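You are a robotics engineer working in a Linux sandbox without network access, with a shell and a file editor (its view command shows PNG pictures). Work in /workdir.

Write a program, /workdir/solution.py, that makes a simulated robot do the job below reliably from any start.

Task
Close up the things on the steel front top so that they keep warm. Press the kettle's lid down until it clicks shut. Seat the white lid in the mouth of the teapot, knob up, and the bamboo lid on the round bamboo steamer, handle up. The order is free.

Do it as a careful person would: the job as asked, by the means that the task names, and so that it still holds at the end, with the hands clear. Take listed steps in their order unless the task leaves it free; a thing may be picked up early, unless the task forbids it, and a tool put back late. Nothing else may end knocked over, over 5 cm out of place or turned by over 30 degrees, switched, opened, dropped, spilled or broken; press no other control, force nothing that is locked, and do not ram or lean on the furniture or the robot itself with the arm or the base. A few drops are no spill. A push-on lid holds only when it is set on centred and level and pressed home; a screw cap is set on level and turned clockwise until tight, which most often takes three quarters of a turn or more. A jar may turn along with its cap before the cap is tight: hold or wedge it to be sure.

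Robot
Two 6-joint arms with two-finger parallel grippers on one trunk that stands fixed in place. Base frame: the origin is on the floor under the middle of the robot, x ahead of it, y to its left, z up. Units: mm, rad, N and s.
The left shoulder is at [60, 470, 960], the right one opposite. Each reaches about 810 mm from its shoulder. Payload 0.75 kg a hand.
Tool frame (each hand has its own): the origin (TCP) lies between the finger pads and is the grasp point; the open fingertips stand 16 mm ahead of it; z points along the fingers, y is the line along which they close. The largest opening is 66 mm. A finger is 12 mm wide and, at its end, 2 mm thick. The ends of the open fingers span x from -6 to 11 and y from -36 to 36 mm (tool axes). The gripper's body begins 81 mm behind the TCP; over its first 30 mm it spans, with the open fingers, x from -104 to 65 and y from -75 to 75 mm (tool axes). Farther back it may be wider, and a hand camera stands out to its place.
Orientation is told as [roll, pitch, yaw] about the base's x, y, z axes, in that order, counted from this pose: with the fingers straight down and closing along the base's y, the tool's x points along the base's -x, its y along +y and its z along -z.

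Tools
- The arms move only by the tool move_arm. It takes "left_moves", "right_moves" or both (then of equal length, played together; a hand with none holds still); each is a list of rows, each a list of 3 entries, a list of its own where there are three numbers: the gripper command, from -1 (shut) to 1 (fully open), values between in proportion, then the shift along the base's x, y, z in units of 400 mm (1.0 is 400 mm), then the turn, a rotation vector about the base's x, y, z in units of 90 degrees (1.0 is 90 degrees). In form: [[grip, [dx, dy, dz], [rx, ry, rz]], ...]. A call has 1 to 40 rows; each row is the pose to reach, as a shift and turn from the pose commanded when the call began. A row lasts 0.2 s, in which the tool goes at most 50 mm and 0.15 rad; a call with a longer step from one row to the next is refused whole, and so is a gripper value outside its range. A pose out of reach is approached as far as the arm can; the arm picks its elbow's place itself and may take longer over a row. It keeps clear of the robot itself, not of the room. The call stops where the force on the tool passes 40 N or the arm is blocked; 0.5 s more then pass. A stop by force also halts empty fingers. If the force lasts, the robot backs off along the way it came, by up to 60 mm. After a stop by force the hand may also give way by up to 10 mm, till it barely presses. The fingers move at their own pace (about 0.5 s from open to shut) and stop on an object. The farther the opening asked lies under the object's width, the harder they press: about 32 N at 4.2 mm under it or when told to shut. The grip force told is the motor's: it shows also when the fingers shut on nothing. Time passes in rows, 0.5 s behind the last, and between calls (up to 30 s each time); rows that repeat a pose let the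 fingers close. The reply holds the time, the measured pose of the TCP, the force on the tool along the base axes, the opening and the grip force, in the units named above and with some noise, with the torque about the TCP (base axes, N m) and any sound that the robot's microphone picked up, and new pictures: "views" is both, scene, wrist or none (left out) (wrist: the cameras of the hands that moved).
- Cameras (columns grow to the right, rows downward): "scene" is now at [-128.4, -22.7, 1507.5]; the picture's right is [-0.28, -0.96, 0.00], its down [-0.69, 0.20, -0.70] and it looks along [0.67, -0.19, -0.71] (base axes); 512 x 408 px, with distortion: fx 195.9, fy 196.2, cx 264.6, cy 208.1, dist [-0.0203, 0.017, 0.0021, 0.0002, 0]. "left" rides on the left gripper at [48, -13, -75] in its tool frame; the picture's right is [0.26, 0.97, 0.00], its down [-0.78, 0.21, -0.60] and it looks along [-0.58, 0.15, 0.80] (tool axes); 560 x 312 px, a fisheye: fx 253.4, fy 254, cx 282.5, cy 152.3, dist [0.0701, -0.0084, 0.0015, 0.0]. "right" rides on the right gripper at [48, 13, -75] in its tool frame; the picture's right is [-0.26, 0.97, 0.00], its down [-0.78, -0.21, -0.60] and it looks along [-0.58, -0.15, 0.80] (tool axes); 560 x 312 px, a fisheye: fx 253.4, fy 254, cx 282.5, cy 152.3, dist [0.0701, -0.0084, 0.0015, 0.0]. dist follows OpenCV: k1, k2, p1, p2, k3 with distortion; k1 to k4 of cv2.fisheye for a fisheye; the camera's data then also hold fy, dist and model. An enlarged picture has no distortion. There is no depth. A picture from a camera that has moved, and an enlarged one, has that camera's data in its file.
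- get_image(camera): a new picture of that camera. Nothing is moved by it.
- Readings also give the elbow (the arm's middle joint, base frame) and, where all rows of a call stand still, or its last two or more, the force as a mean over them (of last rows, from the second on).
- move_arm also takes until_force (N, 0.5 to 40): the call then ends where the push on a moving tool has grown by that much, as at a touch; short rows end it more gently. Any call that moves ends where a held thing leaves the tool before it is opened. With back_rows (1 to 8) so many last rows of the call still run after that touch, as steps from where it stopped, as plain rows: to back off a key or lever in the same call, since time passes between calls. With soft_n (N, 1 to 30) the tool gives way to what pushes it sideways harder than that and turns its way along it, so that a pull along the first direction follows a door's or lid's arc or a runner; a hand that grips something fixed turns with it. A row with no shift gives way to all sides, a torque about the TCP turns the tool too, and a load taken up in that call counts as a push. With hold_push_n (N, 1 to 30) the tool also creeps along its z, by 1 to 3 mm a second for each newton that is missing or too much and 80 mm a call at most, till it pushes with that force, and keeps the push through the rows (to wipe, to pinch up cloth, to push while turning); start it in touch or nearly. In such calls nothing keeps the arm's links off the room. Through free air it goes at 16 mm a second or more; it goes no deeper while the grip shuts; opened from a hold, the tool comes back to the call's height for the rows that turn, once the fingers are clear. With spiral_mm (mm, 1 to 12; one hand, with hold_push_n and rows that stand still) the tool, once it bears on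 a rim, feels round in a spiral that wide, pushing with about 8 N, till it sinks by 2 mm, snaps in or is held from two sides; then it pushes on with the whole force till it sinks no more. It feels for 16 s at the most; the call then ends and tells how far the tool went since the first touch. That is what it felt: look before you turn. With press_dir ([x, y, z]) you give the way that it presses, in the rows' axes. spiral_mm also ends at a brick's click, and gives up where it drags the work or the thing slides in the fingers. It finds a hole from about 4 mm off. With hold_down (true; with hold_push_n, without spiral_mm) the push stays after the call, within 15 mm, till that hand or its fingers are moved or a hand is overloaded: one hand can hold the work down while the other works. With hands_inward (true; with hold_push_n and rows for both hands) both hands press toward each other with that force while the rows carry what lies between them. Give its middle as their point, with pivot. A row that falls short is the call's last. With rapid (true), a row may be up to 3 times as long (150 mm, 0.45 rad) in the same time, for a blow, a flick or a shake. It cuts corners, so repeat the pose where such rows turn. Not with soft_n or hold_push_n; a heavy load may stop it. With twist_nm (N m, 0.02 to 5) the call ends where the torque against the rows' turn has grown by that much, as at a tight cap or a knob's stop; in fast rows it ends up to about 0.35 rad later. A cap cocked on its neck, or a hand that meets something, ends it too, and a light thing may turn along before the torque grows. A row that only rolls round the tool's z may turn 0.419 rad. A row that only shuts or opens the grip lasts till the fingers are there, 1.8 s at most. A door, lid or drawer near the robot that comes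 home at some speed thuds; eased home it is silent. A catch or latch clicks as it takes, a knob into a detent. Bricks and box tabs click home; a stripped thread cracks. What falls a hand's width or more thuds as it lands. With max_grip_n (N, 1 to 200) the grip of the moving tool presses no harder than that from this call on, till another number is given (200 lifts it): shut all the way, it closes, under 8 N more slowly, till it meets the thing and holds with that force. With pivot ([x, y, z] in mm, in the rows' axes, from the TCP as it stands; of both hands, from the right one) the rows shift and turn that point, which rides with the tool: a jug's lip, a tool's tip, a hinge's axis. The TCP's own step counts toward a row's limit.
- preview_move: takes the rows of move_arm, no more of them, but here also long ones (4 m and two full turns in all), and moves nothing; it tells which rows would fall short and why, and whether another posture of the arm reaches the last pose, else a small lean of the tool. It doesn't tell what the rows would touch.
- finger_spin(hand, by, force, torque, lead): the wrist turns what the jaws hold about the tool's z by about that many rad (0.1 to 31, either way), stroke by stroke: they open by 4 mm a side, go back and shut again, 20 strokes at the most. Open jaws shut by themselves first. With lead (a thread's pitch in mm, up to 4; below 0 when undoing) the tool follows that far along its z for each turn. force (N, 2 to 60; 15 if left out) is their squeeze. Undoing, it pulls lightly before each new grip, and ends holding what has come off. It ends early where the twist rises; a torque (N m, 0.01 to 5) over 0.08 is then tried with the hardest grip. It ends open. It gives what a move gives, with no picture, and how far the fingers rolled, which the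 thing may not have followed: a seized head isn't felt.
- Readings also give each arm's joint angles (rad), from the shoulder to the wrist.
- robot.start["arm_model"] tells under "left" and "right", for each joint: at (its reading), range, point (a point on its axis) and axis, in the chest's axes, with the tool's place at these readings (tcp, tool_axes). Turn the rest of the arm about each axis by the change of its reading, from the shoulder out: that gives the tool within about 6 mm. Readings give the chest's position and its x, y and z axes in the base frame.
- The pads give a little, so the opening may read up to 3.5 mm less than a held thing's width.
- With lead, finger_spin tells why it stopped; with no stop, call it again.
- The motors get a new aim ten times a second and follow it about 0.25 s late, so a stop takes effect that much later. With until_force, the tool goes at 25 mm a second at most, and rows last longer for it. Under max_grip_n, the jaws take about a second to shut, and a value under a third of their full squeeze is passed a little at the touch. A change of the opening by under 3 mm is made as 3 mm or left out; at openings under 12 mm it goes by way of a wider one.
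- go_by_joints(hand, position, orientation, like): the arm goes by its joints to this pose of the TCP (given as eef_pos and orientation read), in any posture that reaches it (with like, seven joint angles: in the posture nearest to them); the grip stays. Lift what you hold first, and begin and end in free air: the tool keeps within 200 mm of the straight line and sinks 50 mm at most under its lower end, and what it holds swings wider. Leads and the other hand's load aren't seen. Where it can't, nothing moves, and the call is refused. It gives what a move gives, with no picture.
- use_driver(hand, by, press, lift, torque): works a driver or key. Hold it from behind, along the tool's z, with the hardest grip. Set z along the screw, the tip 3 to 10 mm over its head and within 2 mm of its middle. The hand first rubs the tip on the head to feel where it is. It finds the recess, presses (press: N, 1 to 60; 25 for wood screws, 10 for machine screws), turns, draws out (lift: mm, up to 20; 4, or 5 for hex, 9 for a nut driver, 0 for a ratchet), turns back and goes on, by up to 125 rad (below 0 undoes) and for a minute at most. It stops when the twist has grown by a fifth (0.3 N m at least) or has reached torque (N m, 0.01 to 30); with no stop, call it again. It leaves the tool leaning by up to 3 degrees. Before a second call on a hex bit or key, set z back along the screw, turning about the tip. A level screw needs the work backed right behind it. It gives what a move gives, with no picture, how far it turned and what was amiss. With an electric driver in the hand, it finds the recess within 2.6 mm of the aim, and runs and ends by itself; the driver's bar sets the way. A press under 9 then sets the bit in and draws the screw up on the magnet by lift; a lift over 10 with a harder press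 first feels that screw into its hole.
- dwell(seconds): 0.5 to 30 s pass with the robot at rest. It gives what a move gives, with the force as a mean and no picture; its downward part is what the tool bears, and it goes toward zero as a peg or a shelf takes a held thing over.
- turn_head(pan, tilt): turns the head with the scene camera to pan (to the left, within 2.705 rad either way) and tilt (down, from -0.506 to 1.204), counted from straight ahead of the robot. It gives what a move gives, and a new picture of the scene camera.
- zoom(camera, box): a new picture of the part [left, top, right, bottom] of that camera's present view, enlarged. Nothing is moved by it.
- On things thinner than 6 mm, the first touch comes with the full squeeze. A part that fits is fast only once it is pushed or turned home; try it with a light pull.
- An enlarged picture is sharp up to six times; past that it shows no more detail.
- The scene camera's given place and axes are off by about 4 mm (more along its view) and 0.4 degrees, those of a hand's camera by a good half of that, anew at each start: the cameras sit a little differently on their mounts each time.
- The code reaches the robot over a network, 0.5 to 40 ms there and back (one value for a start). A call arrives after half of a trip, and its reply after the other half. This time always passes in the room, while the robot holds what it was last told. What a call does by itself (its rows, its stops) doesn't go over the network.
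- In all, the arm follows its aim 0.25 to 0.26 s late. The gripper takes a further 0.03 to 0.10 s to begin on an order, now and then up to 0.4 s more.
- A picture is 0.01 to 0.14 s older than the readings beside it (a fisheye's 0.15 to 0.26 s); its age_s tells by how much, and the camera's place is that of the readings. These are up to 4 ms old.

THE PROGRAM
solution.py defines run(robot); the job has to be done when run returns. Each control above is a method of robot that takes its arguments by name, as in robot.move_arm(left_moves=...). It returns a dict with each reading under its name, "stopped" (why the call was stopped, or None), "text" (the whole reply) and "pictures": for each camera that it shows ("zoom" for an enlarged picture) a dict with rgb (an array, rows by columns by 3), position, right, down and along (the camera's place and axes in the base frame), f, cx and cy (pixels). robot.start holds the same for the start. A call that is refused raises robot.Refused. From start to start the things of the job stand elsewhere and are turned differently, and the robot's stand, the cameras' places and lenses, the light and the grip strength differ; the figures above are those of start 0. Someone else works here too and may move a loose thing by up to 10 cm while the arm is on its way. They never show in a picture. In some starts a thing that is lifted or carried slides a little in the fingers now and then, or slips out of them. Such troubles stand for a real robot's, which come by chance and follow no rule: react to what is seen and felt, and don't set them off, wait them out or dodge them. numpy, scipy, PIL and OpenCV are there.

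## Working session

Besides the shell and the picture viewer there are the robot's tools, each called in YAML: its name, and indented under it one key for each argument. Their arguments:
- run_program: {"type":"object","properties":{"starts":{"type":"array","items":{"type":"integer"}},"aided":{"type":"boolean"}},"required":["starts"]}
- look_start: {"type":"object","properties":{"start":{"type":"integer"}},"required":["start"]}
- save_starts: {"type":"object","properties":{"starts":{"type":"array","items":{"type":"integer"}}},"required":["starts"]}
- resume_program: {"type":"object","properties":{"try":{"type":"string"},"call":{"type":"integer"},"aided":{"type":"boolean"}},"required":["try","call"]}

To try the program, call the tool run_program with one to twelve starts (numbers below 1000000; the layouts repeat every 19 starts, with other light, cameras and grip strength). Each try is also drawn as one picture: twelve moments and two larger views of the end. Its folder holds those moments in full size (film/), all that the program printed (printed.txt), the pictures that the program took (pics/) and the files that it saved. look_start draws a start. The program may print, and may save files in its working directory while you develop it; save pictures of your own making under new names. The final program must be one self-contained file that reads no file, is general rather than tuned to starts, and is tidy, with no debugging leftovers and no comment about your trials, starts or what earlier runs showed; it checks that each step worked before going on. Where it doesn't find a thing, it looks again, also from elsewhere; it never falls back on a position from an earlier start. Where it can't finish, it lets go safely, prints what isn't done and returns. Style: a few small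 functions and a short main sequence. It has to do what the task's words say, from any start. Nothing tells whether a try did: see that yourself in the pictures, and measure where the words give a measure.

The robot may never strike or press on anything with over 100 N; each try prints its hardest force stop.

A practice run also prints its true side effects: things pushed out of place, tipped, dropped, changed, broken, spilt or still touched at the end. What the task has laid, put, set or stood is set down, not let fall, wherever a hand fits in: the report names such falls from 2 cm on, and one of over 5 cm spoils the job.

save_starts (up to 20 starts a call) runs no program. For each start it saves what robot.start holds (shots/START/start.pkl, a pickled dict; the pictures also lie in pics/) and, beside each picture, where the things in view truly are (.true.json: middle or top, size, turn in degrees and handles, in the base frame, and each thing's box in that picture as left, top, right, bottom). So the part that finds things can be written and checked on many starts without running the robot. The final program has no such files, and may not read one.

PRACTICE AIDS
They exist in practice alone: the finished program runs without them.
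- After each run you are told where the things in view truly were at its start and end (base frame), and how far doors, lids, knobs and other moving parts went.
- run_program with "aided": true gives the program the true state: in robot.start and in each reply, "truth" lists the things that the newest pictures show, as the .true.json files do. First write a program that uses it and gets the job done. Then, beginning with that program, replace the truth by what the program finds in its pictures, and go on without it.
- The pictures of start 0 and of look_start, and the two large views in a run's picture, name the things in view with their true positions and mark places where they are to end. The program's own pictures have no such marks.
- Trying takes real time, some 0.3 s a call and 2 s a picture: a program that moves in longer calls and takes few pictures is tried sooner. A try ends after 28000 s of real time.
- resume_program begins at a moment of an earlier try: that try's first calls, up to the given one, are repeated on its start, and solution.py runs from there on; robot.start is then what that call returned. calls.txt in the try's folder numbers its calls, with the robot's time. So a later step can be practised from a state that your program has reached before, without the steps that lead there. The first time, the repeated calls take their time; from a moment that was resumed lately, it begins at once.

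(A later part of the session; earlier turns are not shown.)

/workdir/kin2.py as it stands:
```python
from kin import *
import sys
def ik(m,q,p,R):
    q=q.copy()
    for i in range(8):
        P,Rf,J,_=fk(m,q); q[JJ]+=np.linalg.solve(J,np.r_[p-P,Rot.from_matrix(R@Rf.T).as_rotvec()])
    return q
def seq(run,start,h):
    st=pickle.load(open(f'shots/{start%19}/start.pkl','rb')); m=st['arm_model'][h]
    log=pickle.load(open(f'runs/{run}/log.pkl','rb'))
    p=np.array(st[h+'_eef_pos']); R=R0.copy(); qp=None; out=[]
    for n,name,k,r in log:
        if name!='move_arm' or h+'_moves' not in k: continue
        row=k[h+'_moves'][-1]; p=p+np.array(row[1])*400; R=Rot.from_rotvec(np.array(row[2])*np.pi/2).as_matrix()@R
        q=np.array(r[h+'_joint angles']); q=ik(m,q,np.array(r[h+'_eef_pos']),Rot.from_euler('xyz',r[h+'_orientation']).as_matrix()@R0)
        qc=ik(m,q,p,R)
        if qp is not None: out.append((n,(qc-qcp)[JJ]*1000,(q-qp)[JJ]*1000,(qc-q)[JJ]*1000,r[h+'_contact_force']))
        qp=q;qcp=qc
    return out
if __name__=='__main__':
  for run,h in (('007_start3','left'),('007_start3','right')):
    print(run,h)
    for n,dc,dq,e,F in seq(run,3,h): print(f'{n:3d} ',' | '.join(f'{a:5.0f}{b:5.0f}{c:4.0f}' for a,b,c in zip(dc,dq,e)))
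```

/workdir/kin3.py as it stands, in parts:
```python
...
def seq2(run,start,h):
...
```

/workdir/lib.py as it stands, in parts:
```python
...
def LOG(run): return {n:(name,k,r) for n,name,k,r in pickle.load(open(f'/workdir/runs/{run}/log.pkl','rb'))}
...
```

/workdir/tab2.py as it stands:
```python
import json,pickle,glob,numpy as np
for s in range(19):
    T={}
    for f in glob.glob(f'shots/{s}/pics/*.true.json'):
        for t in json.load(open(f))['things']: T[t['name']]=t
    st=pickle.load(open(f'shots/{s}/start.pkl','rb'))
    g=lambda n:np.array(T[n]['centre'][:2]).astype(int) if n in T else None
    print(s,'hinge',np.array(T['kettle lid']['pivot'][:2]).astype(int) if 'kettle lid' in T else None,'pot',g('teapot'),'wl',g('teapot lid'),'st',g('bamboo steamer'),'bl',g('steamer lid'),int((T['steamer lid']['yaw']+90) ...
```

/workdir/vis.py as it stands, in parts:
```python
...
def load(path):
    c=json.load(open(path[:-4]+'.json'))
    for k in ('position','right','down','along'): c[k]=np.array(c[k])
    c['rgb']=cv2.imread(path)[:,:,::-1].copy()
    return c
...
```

```bash
cd /workdir; python3 tab2.py 2>/dev/null | head -30; cat kin3.py | head -60; python3 - <<'E'
import pickle,json
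s=pickle.load(open('/workdir/shots/0/start.pkl','rb'))
print(json.dumps(s['arm_model']['left']))
print(json.dumps(json.load(open('/workdir/shots/0/pics/000_scene.true.json')))[:3500])
E
```

```text
0 hinge [460 198] pot [490  44] wl [334  -1] st [ 410 -190] bl [ 393 -451] -33 L [ 252  659 1175] R [ 300 -469 1158] [-0.281, 0.794] [-128  -22 1507] 195
1 hinge [560 248] pot [590  94] wl [445  73] st [ 510 -140] bl [ 500 -401] 39 L [ 233  677 1176] R [ 300 -470 1158] [-0.234, 0.796] [-127  -18 1507] 212
2 hinge [510 248] pot [540  94] wl [420 150] st [ 460 -140] bl [ 427 -399] 85 L [ 225  683 1173] R [ 300 -470 1158] [-0.129, 0.782] [-125  -10 1508] 253
3 hinge [560 248] pot [590  94] wl [437  65] st [ 509 -163] bl [ 541 -428] -14 L [ 237  674 1177] R [ 300 -470 1158] [-0.087, 0.67] [-120   -7 1517] 270
4 hinge [510 248] pot [540  93] wl [404  66] st [ 529 -188] bl [ 422 -459] 1 L [ 237  673 1173] R [ 268 -110 1182] [-0.134, 0.819] [-127  -10 1505] 245
5 hinge [510 198] pot [540  44] wl [389  -9] st [ 460 -190] bl [ 459 -414] 6 L [ 251  661 1174] R [ 300 -470 1158] [-0.187, 0.679] [-121  -16 1517] 231
6 hinge [560 298] pot [590 144] wl [452  95] st [510 -90] bl [ 495 -344] 19 L [ 214  691 1175] R [ 300 -469 1158] [-0.009, 0.869] [-129    0 1501] 242
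7 hinge [510 248] pot [540  94] wl [412  66] st [ 460 -140] bl [ 475 -449] 21 L [ 234  675 1177] R [ 300 -470 1158] [-0.173, 0.843] [-128  -13 1503] 255
8 hinge [460 298] pot [490 144] wl [331  98] st [410 -90] bl [ 416 -394] 52 L [ 309  281 1183] R [ 300 -470 1158] [-0.11, 0.923] [-132   -8 1497] 264
9 hinge [460 298] pot [490 144] wl [337 148] st [410 -90] bl [ 437 -321] 83 L [ 276  221 1183] R [ 300 -469 1158] [0.072, 0.846] [-128    5 1503] 241
10 hinge [560 198] pot [590  44] wl [470 100] st [ 510 -190] bl [ 494 -458] 67 L [ 248  663 1177] R [ 300 -470 1158] [-0.183, 0.71] [-122  -15 1514] 249
11 hinge [510 248] pot [540  94] wl [395  70] st [ 460 -140] bl [ 423 -398] -84 L [ 300  188 1182] R [ 300 -470 1158] [-0.124, 0.855] [-128   -9 1502] 197
12 hinge [510 248] pot [540  94] wl [420 150] st [ 444 -179] bl [ 500 -415] -86 L [ 230  680 1175] R [ 300 -470 1158] [-0.044, 0.897] [-130   -3 1499] 243
13 hinge [510 298] pot [540 144] wl [420 200] st [ 427 -112] bl [ 452 -380] 22 L [ 207  696 1175] R [ 300 -469 1158] [-0.03, 0.89] [-130   -2 1499] 237
14 hinge [460 298] pot [490 144] wl [355 156] st [ 396 -136] bl [ 445 -369] -10 L [ 278  220 1183] R [ 300 -469 1158] [-0.094, 0.812] [-126   -7 1506] 268
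15 hinge [460 298] pot [490 144] wl [351 110] st [410 -90] bl [ 439 -340] -88 L [ 204  698 1176] R [ 300 -470 1158] [-0.017, 0.716] [-121   -1 1514] 223
16 hinge [510 248] pot [540  94] wl [400  98] st [ 460 -140] bl [ 497 -445] 2 L [ 306  180 1182] R [ 300 -470 1157] [-0.164, 0.639] [-120  -14 1520] 196
17 hinge [510 248] pot [540  94] wl [420 150] st [ 460 -140] bl [ 437 -385] -14 L [ 302  186 1182] R [ 300 -469 1158] [-0.103, 0.752] [-123   -8 1511] 253
18 hinge [460 298] pot [490 144] wl [349 132] st [410 -90] bl [ 452 -348] -88 L [ 203  698 1176] R [ 300 -469 1158] [-0.131, 0.7] [-121  -11 1515] 233
from kin2 import *
import cv2
def seq2(run,start,h):
    st=pickle.load(open(f'shots/{start%19}/start.pkl','rb')); m=st['arm_model'][h]
    log=pickle.load(open(f'runs/{run}/log.pkl','rb'))
    p=np.array(st[h+'_eef_pos']); R=R0.copy(); qp=None; out=[]
    for n,name,k,r in log:
        if name!='move_arm' or h+'_moves' not in k: continue
        row=k[h+'_moves'][-1]; p=p+np.array(row[1])*400; R=Rot.from_rotvec(np.array(row[2])*np.pi/2).as_matrix()@R
        q=np.array(r[h+'_joint angles']); q=ik(m,q,np.array(r[h+'_eef_pos']),Rot.from_euler('xyz',r[h+'_orientation']).as_matrix()@R0)
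        qc=ik(m,q,p,R); P,Rf,J,_=fk(m,q)
        tau=J.T@np.r_[np.array(r[h+'_contact_force'])/1000,r[h+'_wrist_torque']]
        if qp is not None: out.append((n,(qc-qcp)[JJ]*1000,(q-qp)[JJ]*1000,(qc-q)[JJ]*1000,tau))
        qp=q;qcp=qc
    return out
if __name__=='__main__':
  im=np.full((900,1500,3),255,np.uint8)
  for row,(run,s,h) in enumerate((('007_start3',3,'left'),('007_start3',3,'right'),('006_start3',3,'left'))):
    o=seq2(run,s,h); E=np.array([x[3] for x in o]); T=np.array([x[4] for x in o]); D=np.array([x[2] for x in o])
    for j in range(6):
        print(run,h,j,'tau range',T[:,j].min().round(2),T[:,j].max().round(2),'e range',E[:,j].min().round(),E[:,j].max().round(),'corr',np.corrcoef(E[:,j],T[:,j])[0,1].round(2),'slope mrad/Nm',np.polyfit(T[:,j],E[:,j],1).round(1))
        x0,y0=j*250+125,row*300+150; sc=110/abs(T[:,j]).max()
        cv2.line(im,(x0-120,y0),(x0+120,y0),(200,200,200)); cv2.line(im,(x0,y0-140),(x0,y0+140),(200,200,200))
        for t,e,d in zip(T[:,j],E[:,j],D[:,j]): cv2.circle(im,(int(x0+t*sc),int(y0-e*3)),3,(0,0,255) if d>4 else (255,0,0) if d<-4 else (0,160,0),-1)
  cv2.imwrite('m.png',im)
{"at": [-0.77807, -0.20944, 0.0, 1.40656, -0.00105, 1.971, -0.77772], "range": [[-3.05433, 3.05433], [-1.81514, 1.22173], [0.0, 0.0], [0.03491, 3.10669], [-3.05433, 3.05433], [-1.8326, 2.19911], [-3.05433, 3.05433]], "point": [[60.0, 470.0, -48.1], [60.0, 470.0, 0.0], [60.0, 470.0, 0.0], [57.0, 467.1, 305.8], [189.7, 597.8, 378.8], [256.0, 663.1, 415.3], [253.9, 661.2, 310.6]], "axis": [[0.0, 0.0, -1.0], [-0.7019, 0.7123, 0.0], [0.0, 0.0, 0.0], [-0.7019, 0.7123, 0.0], [-0.6631, -0.6535, -0.3651], [-0.7022, 0.712, 0.001], [0.0196, 0.018, 0.9996]], "slides": [false, false, false, false, false, false, false], "tcp": [252.1, 659.5, 215.7], "tool_axes":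 [[-0.9998, -0.0014, 0.0188], [-0.0017, 0.9998, -0.0179], [-0.0188, -0.018, -0.9997]]}
{"time_s": 0.0, "things": [{"name": "kettle lid", "centre": [461.0, 207.0, 1056.0], "handles": [[460.0, 186.0, 1076.0]], "moves": "turns", "axis": [1.0, 0.0, 0.0], "pivot": [460.0, 198.0, 999.0], "now": 81.8, "shut_open": [0.0, 82.0], "box": [146, 177, 166, 211]}, {"name": "teapot lid", "centre": [334.0, -1.0, 820.0], "size": [86.0, 86.0, 40.0], "yaw": -20.0, "tilt": 0, "foot_top_z": [800.0, 840.0], "handles": [[334.0, -1.0, 836.0]], "box": [220, 241, 241, 259]}, {"name": "teapot", "centre": [490.0, 44.0, 859.0], "size": [253.0, 140.0, 119.0], "yaw": -90.0, "tilt": 0, "foot_top_z": [800.0, 919.0], "handles": [[490.0, -77.0, 868.0]], "box": [181, 200, 242, 233]}, {"name": "steamer lid", "centre": [393.0, -451.0, 826.0], "size": [200.0, 200.0, 51.0], "yaw": 147.0, "tilt": 0, "foot_top_z": [800.0, 851.0], "handles": [[393.0, -451.0, 850.0]], "box": [301, 199, 345, 233]}, {"name": "bamboo steamer", "centre": [410.0, -190.0, 836.0], "size": [200.0, 200.0, 71.0], "yaw": -90.0, "tilt": 0, "foot_top_z": [800.0, 871.0], "box": [246, 201, 292, 245]}]}
```

```bash
cd /workdir; cat kin2.py | head -40; cat kin.py | head -30; python3 - <<'E'
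from lib import *
L=LOG('010_start2')
for n in list(range(24,66))+list(range(80,119)):
    name,k,r=L[n]
    if 'right_eef_pos' in r:
        s='right' if n<70 else 'left'
        print(n,name,r['time_s'],r[s+'_eef_pos'],r[s+'_joint angles'],r[s+'_contact_force'])
E
```

```text
from kin import *
import sys
def ik(m,q,p,R):
    q=q.copy()
    for i in range(8):
        P,Rf,J,_=fk(m,q); q[JJ]+=np.linalg.solve(J,np.r_[p-P,Rot.from_matrix(R@Rf.T).as_rotvec()])
    return q
def seq(run,start,h):
    st=pickle.load(open(f'shots/{start%19}/start.pkl','rb')); m=st['arm_model'][h]
    log=pickle.load(open(f'runs/{run}/log.pkl','rb'))
    p=np.array(st[h+'_eef_pos']); R=R0.copy(); qp=None; out=[]
    for n,name,k,r in log:
        if name!='move_arm' or h+'_moves' not in k: continue
        row=k[h+'_moves'][-1]; p=p+np.array(row[1])*400; R=Rot.from_rotvec(np.array(row[2])*np.pi/2).as_matrix()@R
        q=np.array(r[h+'_joint angles']); q=ik(m,q,np.array(r[h+'_eef_pos']),Rot.from_euler('xyz',r[h+'_orientation']).as_matrix()@R0)
        qc=ik(m,q,p,R)
        if qp is not None: out.append((n,(qc-qcp)[JJ]*1000,(q-qp)[JJ]*1000,(qc-q)[JJ]*1000,r[h+'_contact_force']))
        qp=q;qcp=qc
    return out
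if __name__=='__main__':
  for run,h in (('007_start3','left'),('007_start3','right')):
    print(run,h)
    for n,dc,dq,e,F in seq(run,3,h): print(f'{n:3d} ',' | '.join(f'{a:5.0f}{b:5.0f}{c:4.0f}' for a,b,c in zip(dc,dq,e)))
import numpy as np, pickle
from scipy.spatial.transform import Rotation as Rot
np.set_printoptions(precision=2,suppress=True,linewidth=170)
R0=np.diag([-1.,1,-1])
JJ=[0,1,3,4,5,6]
def fk(m,q):
    R=np.eye(3); t=np.array([0,0,960.]); ax=[]; pt=[]
    for j in JJ:
        a=np.array(m['axis'][j]); a=a/np.linalg.norm(a); p=np.array(m['point'][j]); ax.append(R@a); pt.append(R@p+t)
        Q=Rot.from_rotvec(a*(q[j]-m['at'][j])).as_matrix(); t=t+R@(p-Q@p); R=R@Q
    P=R@np.array(m['tcp'])+t; ax=np.array(ax); pt=np.array(pt)
    return P,R@np.array(m['tool_axes']).T,np.vstack([np.cross(ax,P-pt).T,ax.T]),pt
if __name__=='__main__':
    import sys
    st=pickle.load(open('shots/3/start.pkl','rb')); h='left'; m=st['arm_model'][h]
    log=pickle.load(open('runs/006_start3/log.pkl','rb'))
    p=np.array(st[h+'_eef_pos']); R=Rot.from_euler('xyz',st[h+'_orientation']).as_matrix()@R0
    qp=None
    for n,name,k,r in log:
        if name=='move_arm':
            row=k[h+'_moves'][-1]; p=p+np.array(row[1])*400; R=Rot.from_rotvec(np.array(row[2])*np.pi/2).as_matrix()@R
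        q=np.array(r[h+'_joint angles']); P,Rf,J,_=fk(m,q)
        pm=np.array(r[h+'_eef_pos']); Rm=Rot.from_euler('xyz',r[h+'_orientation']).as_matrix()@R0
        e=np.linalg.solve(J,np.r_[p-pm,Rot.from_matrix(R@Rm.T).as_rotvec()])
        tau=J.T@np.r_[np.array(r[h+'_contact_force'])/1000,r[h+'_wrist_torque']]
        print(n,'dq',np.round((q-qp)[JJ]*1000).astype(int) if qp is not None else q,'e',np.round(e*1000).astype(int),'tau',tau,'fk',np.round(P-pm,1)); qp=q
24 move_arm 37.7 [424.4, -15.6, 965.2] [0.906, 0.38, 0.0, 1.541, -0.07, 0.485, 0.094] [3.6, 3.0, 6.1]
25 move_arm 40.9 [424.2, -15.8, 963.1] [0.906, 0.382, 0.0, 1.545, -0.072, 0.482, 0.096] [1.1, 1.8, 5.6]
26 move_arm 42.8 [423.9, -16.0, 962.6] [0.906, 0.382, 0.0, 1.546, -0.072, 0.482, 0.096] [0.7, 0.2, 5.1]
28 move_arm 44.1 [423.9, -16.1, 962.2] [0.906, 0.384, 0.0, 1.546, -0.072, 0.482, 0.096] [0.3, -0.7, 4.3]
30 move_arm 45.8 [423.8, -16.3, 961.9] [0.906, 0.384, 0.0, 1.546, -0.072, 0.482, 0.096] [-0.2, -0.6, 3.5]
31 move_arm 47.1 [423.8, -16.3, 961.5] [0.906, 0.384, 0.0, 1.546, -0.072, 0.482, 0.096] [-0.2, -0.7, 4.3]
32 move_arm 48.0 [423.8, -16.4, 961.3] [0.906, 0.384, 0.0, 1.548, -0.072, 0.482, 0.096] [-0.2, -0.1, 2.8]
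34 move_arm 49.6 [423.8, -16.4, 961.0] [0.906, 0.384, 0.0, 1.548, -0.072, 0.48, 0.096] [-1.5, -2.6, 2.9]
35 move_arm 50.3 [423.8, -16.4, 960.9] [0.906, 0.384, 0.0, 1.548, -0.072, 0.48, 0.096] [-1.0, -1.8, 3.0]
37 move_arm 51.6 [423.9, -16.4, 960.5] [0.906, 0.386, 0.0, 1.548, -0.072, 0.48, 0.096] [-2.5, -3.1, 2.9]
38 move_arm 53.3 [423.8, -16.4, 960.2] [0.906, 0.386, 0.0, 1.548, -0.072, 0.48, 0.096] [-0.9, -2.2, 2.6]
39 move_arm 55.5 [423.7, -16.4, 960.2] [0.906, 0.386, 0.0, 1.548, -0.072, 0.48, 0.096] [-1.8, -2.3, 2.1]
40 move_arm 58.0 [423.7, -16.4, 959.9] [0.906, 0.386, 0.0, 1.548, -0.072, 0.48, 0.096] [-1.8, -1.8, 1.9]
43 move_arm 60.7 [423.8, -16.6, 959.2] [0.906, 0.387, 0.0, 1.55, -0.072, 0.48, 0.096] [-1.7, -1.9, 1.8]
45 move_arm 62.5 [423.8, -16.6, 959.1] [0.906, 0.387, 0.0, 1.55, -0.072, 0.48, 0.096] [-0.7, -2.8, 2.1]
47 move_arm 65.2 [423.8, -16.6, 958.8] [0.906, 0.387, 0.0, 1.55, -0.072, 0.48, 0.096] [-1.7, -2.2, 1.9]
49 move_arm 67.1 [423.8, -16.4, 958.6] [0.906, 0.387, 0.0, 1.55, -0.072, 0.48, 0.096] [-1.5, -2.1, 1.4]
51 move_arm 69.0 [423.8, -16.4, 958.4] [0.906, 0.387, 0.0, 1.55, -0.072, 0.48, 0.096] [-1.6, -2.0, 1.1]
53 move_arm 70.8 [423.8, -16.4, 958.3] [0.906, 0.387, 0.0, 1.55, -0.072, 0.478, 0.096] [-0.7, -1.6, 1.2]
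55 move_arm 72.9 [423.8, -16.3, 958.1] [0.906, 0.389, 0.0, 1.55, -0.072, 0.478, 0.096] [-1.9, -2.2, 1.0]
57 move_arm 75.2 [423.8, -16.2, 958.1] [0.906, 0.389, 0.0, 1.548, -0.07, 0.48, 0.096] [-3.3, -4.6, 0.3]
58 move_arm 76.4 [423.7, -16.4, 957.9] [0.906, 0.389, 0.0, 1.548, -0.07, 0.48, 0.096] [-2.7, -3.7, -0.3]
60 move_arm 79.0 [423.7, -16.3, 957.8] [0.906, 0.389, 0.0, 1.548, -0.07, 0.48, 0.096] [-2.2, -2.9, -0.2]
62 move_arm 81.7 [423.7, -16.3, 957.7] [0.906, 0.389, 0.0, 1.548, -0.07, 0.48, 0.096] [-2.8, -3.2, 0.0]
64 move_arm 84.3 [423.8, -16.3, 957.5] [0.906, 0.391, 0.0, 1.548, -0.07, 0.48, 0.096] [-2.8, -1.9, 0.1]
65 move_arm 86.4 [423.8, -16.3, 957.4] [0.906, 0.391, 0.0, 1.548, -0.07, 0.48, 0.096] [-2.3, -1.2, 0.9]
80 move_arm 113.3 [282.8, 64.7, 949.9] [1.108, 0.051, 0.0, 2.077, -0.318, 0.297, 0.394] [0.6, -2.6, 5.3]
81 move_arm 116.8 [282.4, 65.0, 947.4] [1.107, 0.054, 0.0, 2.08, -0.314, 0.295, 0.391] [-0.7, 0.7, 3.6]
82 move_arm 118.4 [282.4, 65.2, 946.9] [1.107, 0.054, 0.0, 2.08, -0.314, 0.295, 0.391] [-0.4, 0.2, 2.9]
84 move_arm 119.7 [282.3, 65.6, 946.7] [1.107, 0.056, 0.0, 2.08, -0.314, 0.295, 0.391] [-0.9, 0.8, 1.7]
86 move_arm 121.2 [282.3, 65.7, 946.4] [1.107, 0.056, 0.0, 2.08, -0.314, 0.295, 0.391] [-2.5, 1.3, 3.5]
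87 move_arm 122.2 [282.3, 65.8, 946.2] [1.107, 0.056, 0.0, 2.082, -0.314, 0.295, 0.389] [-0.8, 1.5, 1.7]
88 move_arm 122.9 [282.5, 66.0, 945.9] [1.107, 0.056, 0.0, 2.082, -0.314, 0.295, 0.389] [-1.0, 1.1, 2.8]
89 move_arm 123.7 [282.5, 66.1, 945.8] [1.107, 0.056, 0.0, 2.082, -0.314, 0.295, 0.389] [-0.7, 2.3, 2.9]
90 move_arm 124.4 [282.5, 66.1, 945.7] [1.107, 0.056, 0.0, 2.082, -0.314, 0.295, 0.389] [-1.2, 1.7, 2.3]
92 move_arm 125.8 [282.5, 66.2, 945.5] [1.107, 0.056, 0.0, 2.082, -0.314, 0.295, 0.389] [-1.1, 1.3, 2.5]
93 move_arm 126.5 [282.6, 66.4, 945.2] [1.107, 0.056, 0.0, 2.082, -0.314, 0.295, 0.389] [-1.1, 1.6, 2.5]
94 move_arm 127.7 [282.6, 66.4, 945.1] [1.107, 0.058, 0.0, 2.082, -0.314, 0.295, 0.389] [-0.8, 1.9, 1.6]
95 move_arm 128.7 [282.6, 66.5, 945.0] [1.107, 0.058, 0.0, 2.082, -0.314, 0.295, 0.389] [-1.7, 2.3, 1.6]
97 move_arm 130.2 [282.6, 66.6, 944.8] [1.107, 0.058, 0.0, 2.082, -0.314, 0.295, 0.389] [-2.7, 1.9, 1.5]
98 move_arm 131.3 [282.5, 66.4, 944.7] [1.107, 0.058, 0.0, 2.082, -0.314, 0.295, 0.389] [-1.9, 3.1, 1.5]
99 move_arm 132.2 [282.5, 66.4, 944.6] [1.107, 0.058, 0.0, 2.082, -0.314, 0.295, 0.389] [-0.4, 1.5, 2.4]
101 move_arm 133.6 [282.5, 66.5, 944.5] [1.107, 0.058, 0.0, 2.082, -0.314, 0.295, 0.389] [-3.0, 3.1, 1.4]
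102 move_arm 135.1 [282.5, 66.5, 944.3] [1.107, 0.058, 0.0, 2.082, -0.314, 0.295, 0.389] [-1.8, 2.1, 0.7]
103 move_arm 137.3 [282.5, 66.6, 944.2] [1.107, 0.059, 0.0, 2.082, -0.314, 0.297, 0.389] [-0.9, 2.5, 1.6]
104 move_arm 141.6 [282.7, 66.7, 943.7] [1.107, 0.059, 0.0, 2.084, -0.314, 0.297, 0.389] [-1.9, 1.8, 0.3]
107 move_arm 144.5 [282.7, 66.7, 943.5] [1.105, 0.059, 0.0, 2.084, -0.314, 0.297, 0.389] [-1.0, 1.8, 0.9]
109 move_arm 146.6 [282.7, 66.7, 943.4] [1.105, 0.059, 0.0, 2.084, -0.314, 0.297, 0.389] [-1.1, 2.9, 0.9]
111 move_arm 149.0 [282.7, 66.8, 943.2] [1.105, 0.059, 0.0, 2.084, -0.314, 0.297, 0.389] [-0.2, 1.9, 1.1]
113 move_arm 151.8 [282.5, 66.9, 943.2] [1.105, 0.061, 0.0, 2.084, -0.314, 0.297, 0.389] [-0.2, 2.0, 1.3]
115 move_arm 153.9 [282.5, 66.9, 943.1] [1.105, 0.061, 0.0, 2.084, -0.314, 0.297, 0.389] [-0.3, 1.0, 1.7]
117 move_arm 156.2 [282.6, 66.9, 943.0] [1.105, 0.061, 0.0, 2.084, -0.314, 0.297, 0.389] [-1.0, 1.3, 1.7]
118 move_arm 158.4 [282.6, 66.9, 942.9] [1.105, 0.061, 0.0, 2.084, -0.314, 0.297, 0.389] [-1.7, 1.6, 1.0]
```

```bash
cd /workdir; cat > kin4.py <<'E'
from kin3 import *
import sys
run,s=sys.argv[1],int(sys.argv[2])
for h,lo,hi in (('left',int(sys.argv[3]),int(sys.argv[4])),('right',int(sys.argv[5]),int(sys.argv[6]))):
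    print(h)
    for n,dc,dq,e,tau in seq2(run,s,h):
        if lo<=n<=hi: print(f'{n:3d} ',' | '.join(f'{a:5.0f}{b:5.0f}{c:4.0f}{t:6.2f}' for a,b,c,t in zip(dc,dq,e,tau)))
E
python3 kin4.py 010_start2 2 25 66 81 119
```

```text
left
 25   1285 1277  16 -1.50 |   459  365  40  0.81 |   102  181  57  4.64 |  -633 -580 -70  0.51 |  -768 -805 -82  2.98 |  1276 1176  93  0.05
 26    -39  -19  -4  0.59 |   279  237  83 -2.25 |   207  236  27 -1.87 |  -316 -234-152 -0.26 |  -384 -402 -64 -0.25 |   424  351 166 -0.04
 28    -54  -56  -2 -0.62 |   140  129  93 -0.32 |   -89  -55  -7  3.79 |  -104  -70-186  0.54 |   -71  -83 -52  2.03 |    74   44 196  0.05
 30    -38  -40   0 -0.15 |    87   96  84  0.07 |   -84  -82  -8  4.21 |    -4   -4-186  0.62 |   -24  -31 -45  2.02 |   -26  -20 189  0.07
 31      4    0   4 -0.26 |    17   10  91 -3.09 |    25   15   2 -2.72 |   -47  -42-191 -0.37 |   -11  -15 -41 -0.12 |    53   39 203  0.05
 32      3    1   6 -1.64 |     2    6  87 -0.30 |   -21   -4 -15  3.87 |     4   -2-185  0.41 |     6    1 -36  2.24 |    -2    9 192  0.06
 34      4    9   1  0.92 |   -59  -14  42  2.17 |    35    6  14 -3.46 |    10   14-189 -0.40 |     8   17 -45 -2.36 |    -8   -8 193 -0.04
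 35    -13   -9  -3  1.56 |    -7  -10  45  1.88 |    10   12  12 -3.79 |   -17   -8-197 -0.30 |   -29  -26 -47 -2.09 |     6   -6 205  0.02
 37     -0   -3  -1  0.98 |    -0   -2  46 -0.14 |     0    2  10 -2.99 |    -0   14-211 -0.37 |     0   -3 -44 -1.65 |     0  -16 220 -0.08
 38      0   -3   3  0.26 |  -101  -87  32  5.44 |   -46  -46   9  4.05 |   234  168-145  0.60 |    88   96 -53  0.37 |  -257 -193 157 -0.05
 39      0    1   2 -0.31 |  -174 -148   7  4.93 |  -160 -192  41  3.72 |   305  227 -67  0.44 |   267  294 -80  0.52 |  -365 -282  75 -0.03
 40   -114 -113   1 -1.17 |   492  477  22  3.04 |  -705 -716  53  7.12 |   162  138 -43  0.36 |   183  184 -81  4.87 |  -279 -251  47 -0.03
 43     27   23   4  1.71 |  -103  -50 -32 -0.52 |   147  119  81 -6.63 |   -37  -27 -53 -0.15 |   -84  -70 -95 -5.02 |    67   57  57  0.04
 45     -1    1   2  1.38 |   -10  -10 -31  0.59 |    14   13  81 -5.66 |    -1   -1 -53 -0.13 |    -4   -1 -98 -4.59 |     1    0  58  0.03
 47     -8   -6   0  0.63 |    47   -2  18 -0.15 |     6   34  53  0.43 |    -3   -3 -53  0.22 |   -15  -36 -78  0.13 |     2    3  57  0.02
 49      1   -0   1 -1.36 |     5   -2  25  2.24 |   -35  -26  45  6.55 |     4   -0 -49  0.35 |    21   22 -79  4.26 |    -6   -0  51 -0.00
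 51      7    4   4  0.23 |     9    2  32 -2.60 |     3   -5  52 -2.46 |    -6   -3 -52 -0.15 |   -17  -13 -83 -0.81 |     9    6  54  0.05
 53     -2   -1   3  1.76 |   -46    2 -17  0.15 |    60   43  69 -5.52 |   -14   -2 -64  0.00 |   -36  -28 -90 -4.20 |    20    9  66  0.06
 55     -7   -5   1  0.02 |    -4   -2 -19  5.92 |   -24   -4  50  3.91 |     7    0 -57  0.59 |    17   10 -83  0.73 |   -11   -5  59  0.04
 57      6    4   3 -1.56 |    42   -2  25  2.92 |   -26  -16  40  6.30 |     7   -5 -45  0.25 |    21   14 -76  3.81 |    -9    4  46 -0.06
 58      2    1   3 -0.81 |    16    9  32 -1.41 |    -0   -5  45  0.87 |    -7    1 -53 -0.02 |   -22  -17 -81  1.44 |    10    3  53  0.05
 60     -0   -0   3  0.57 |    -4   -4  32 -6.95 |    69   59  54 -8.12 |   -25  -28 -49 -0.79 |   -55  -57 -79 -3.47 |    34   30  57  0.05
 62     -0    0   3  0.98 |     0  -10  42-10.71 |    -0   28  26 -9.52 |     0  -21 -28 -1.04 |    -0  -45 -35 -3.24 |    -0   21  36 -0.04
 64      0   -0   3  0.02 |    -0   -2  45 -0.98 |     0    4  22 -1.33 |    -0   -2 -26 -0.03 |    -0   -3 -32 -0.43 |     0    4  33  0.07
 65     15   21  -3 -0.32 |  -111  -66  -1  5.21 |   -38   39 -54  3.56 |    30  -12  16  0.53 |   108   37  40  0.68 |   -39   23 -29  0.05
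right
 81    176  170   1  0.90 |   531  542 -14  1.09 |   -27  -46  11  4.81 |   263  255   9 -0.68 |  -229 -217 -10  2.49 | -1402-1392 -14  0.01
 82      4   11  -5 -0.26 |   116  113 -12 -2.40 |   355  338  28 -2.55 |    42   42   9  0.34 |  -452 -446 -16 -0.24 |  -178 -172 -20 -0.00
 84    103   96   3 -0.24 |    34   30  -7 -2.35 |   129  130  27 -2.58 |    51   45  15  0.26 |  -184 -178 -22 -0.31 |    14    9 -16 -0.12
 86     78   76   4 -0.45 |    11    9  -6 -2.01 |    10   14  23 -2.07 |    15   14  16  0.12 |   -45  -44 -23 -0.18 |    57   58 -16 -0.08
 87     -0    1   3 -0.66 |    22   13   3 -4.03 |     2    2  24 -2.78 |     9    9  16  0.25 |   -22  -22 -23  0.15 |   -14   -6 -25 -0.05
 88     -3   -2   2 -0.91 |     5    1   7 -6.91 |     7    2  29 -5.66 |     4    7  13  0.77 |   -10   -4 -28 -0.48 |    -8  -11 -22 -0.00
 89      3    0   5 -1.51 |     7   -2  15 -6.82 |    -3    3  23 -4.34 |   -10    1   2  0.32 |    13   -3 -12 -0.41 |    13   -1  -8 -0.11
 90      2    6   1 -0.04 |     8    1  22 -5.11 |   -19   -6  10  0.65 |   -11  -14   5 -0.02 |     7    5 -10  2.03 |    14   20 -14 -0.05
 92    -17   -2 -14  2.17 |     1    6  16 -4.44 |    -8  -10  11  1.43 |    -4   -2   2  0.69 |    11   14 -13  2.57 |    -6   -3 -17 -0.05
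 93    -11   -7 -18  2.85 |    -0    5  11 -3.89 |    -7   -8  12  1.71 |    -4    1  -3  0.80 |    10   12 -15  2.68 |    -6  -13 -10 -0.17
 94     -5  -15  -8 -0.03 |   -44   -8 -25 -1.39 |    15    8  20 -5.19 |    -3   -5  -1  1.00 |   -14  -14 -15 -2.28 |    10   -0   0 -0.04
 95     18    4   6 -1.83 |    -4   -4 -25 -1.23 |     2    4  17 -5.66 |     0   -7   6  0.36 |    -2   -7 -10 -2.93 |    13   20  -7  0.00
 97    -21   -9  -6  1.81 |    48   12  11 -0.70 |   -37  -16  -3  4.38 |     4    4   6 -0.16 |    38   36  -8  2.86 |   -25  -23  -9 -0.06
 98     -6  -11  -1  1.18 |   -14    4  -6  1.35 |    -4   -8   1  4.87 |     0   -3   9 -0.33 |   -18   -9 -17  2.82 |    -3   -3  -8  0.04
 99     10    6   3 -1.54 |   -30   -4 -32 -0.08 |    22    6  17 -4.81 |    -0   -3  11  0.34 |    -0   -2 -15 -2.81 |     6    8 -10  0.03
101     -0    4  -0 -0.53 |    -0   -2 -29 -0.62 |     0    4  14 -1.36 |     0   -4  15  0.18 |     0   -4 -12 -0.97 |     0    9 -19  0.03
102     -0   -1   0 -0.28 |   -81  -66 -44  3.85 |   -79  -72   6  2.93 |   -38  -31   8 -0.71 |   139  135  -8 -0.27 |    70   58  -7  0.02
103    100   98   2 -0.95 |  -239 -242 -41  0.19 |    82   68  21 -3.73 |  -208 -204   5 -0.07 |  -139 -125 -22 -2.42 |  1069 1068  -6 -0.00
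104    589  586   5 -0.05 |   480  453 -14  2.15 |  -579 -571  13  6.17 |  -208 -202  -2  0.10 |    46   54 -29  3.49 |   693  684   3  0.04
107      8    8   5 -0.48 |   -73  -34 -53  0.15 |    89   76  26 -5.55 |    49   42   5 -0.14 |   -84  -87 -26 -3.69 |    -5    3  -6 -0.03
109      4    4   4 -0.34 |    -1   -5 -50  0.59 |    22   28  20 -5.15 |    -1   -0   3 -0.07 |   -21  -25 -23 -3.50 |     3    1  -3 -0.01
111     -6   -5   3  0.01 |    46    4  -8 -2.13 |     7   11  16 -2.54 |     2    7  -2 -0.07 |   -15  -17 -21 -0.76 |    -4   -9   2 -0.05
113     -1    0   2  0.21 |    19   14  -3 -5.03 |    22   24  14 -4.34 |     2   -0  -0  0.09 |   -41  -44 -17 -1.02 |    -3    2  -3  0.01
115     -1   -1   2  0.08 |    10    1   6 -7.32 |     7    1  19 -5.32 |     1    3  -2  0.07 |   -17  -13 -21 -0.98 |    -2   -2  -3  0.00
117     -0    9  -7  1.98 |     0   -1   6 -4.87 |    -0    0  19 -1.52 |    -0    9 -11  0.58 |     0   -2 -19  0.44 |    -0   -3   0  0.05
118      0  -11   4 -0.33 |  -109  -60 -43  4.34 |   -78  -57  -2  3.31 |    -4  -11  -4 -0.19 |   141  133 -11  0.56 |     7   -1   9 -0.02
```

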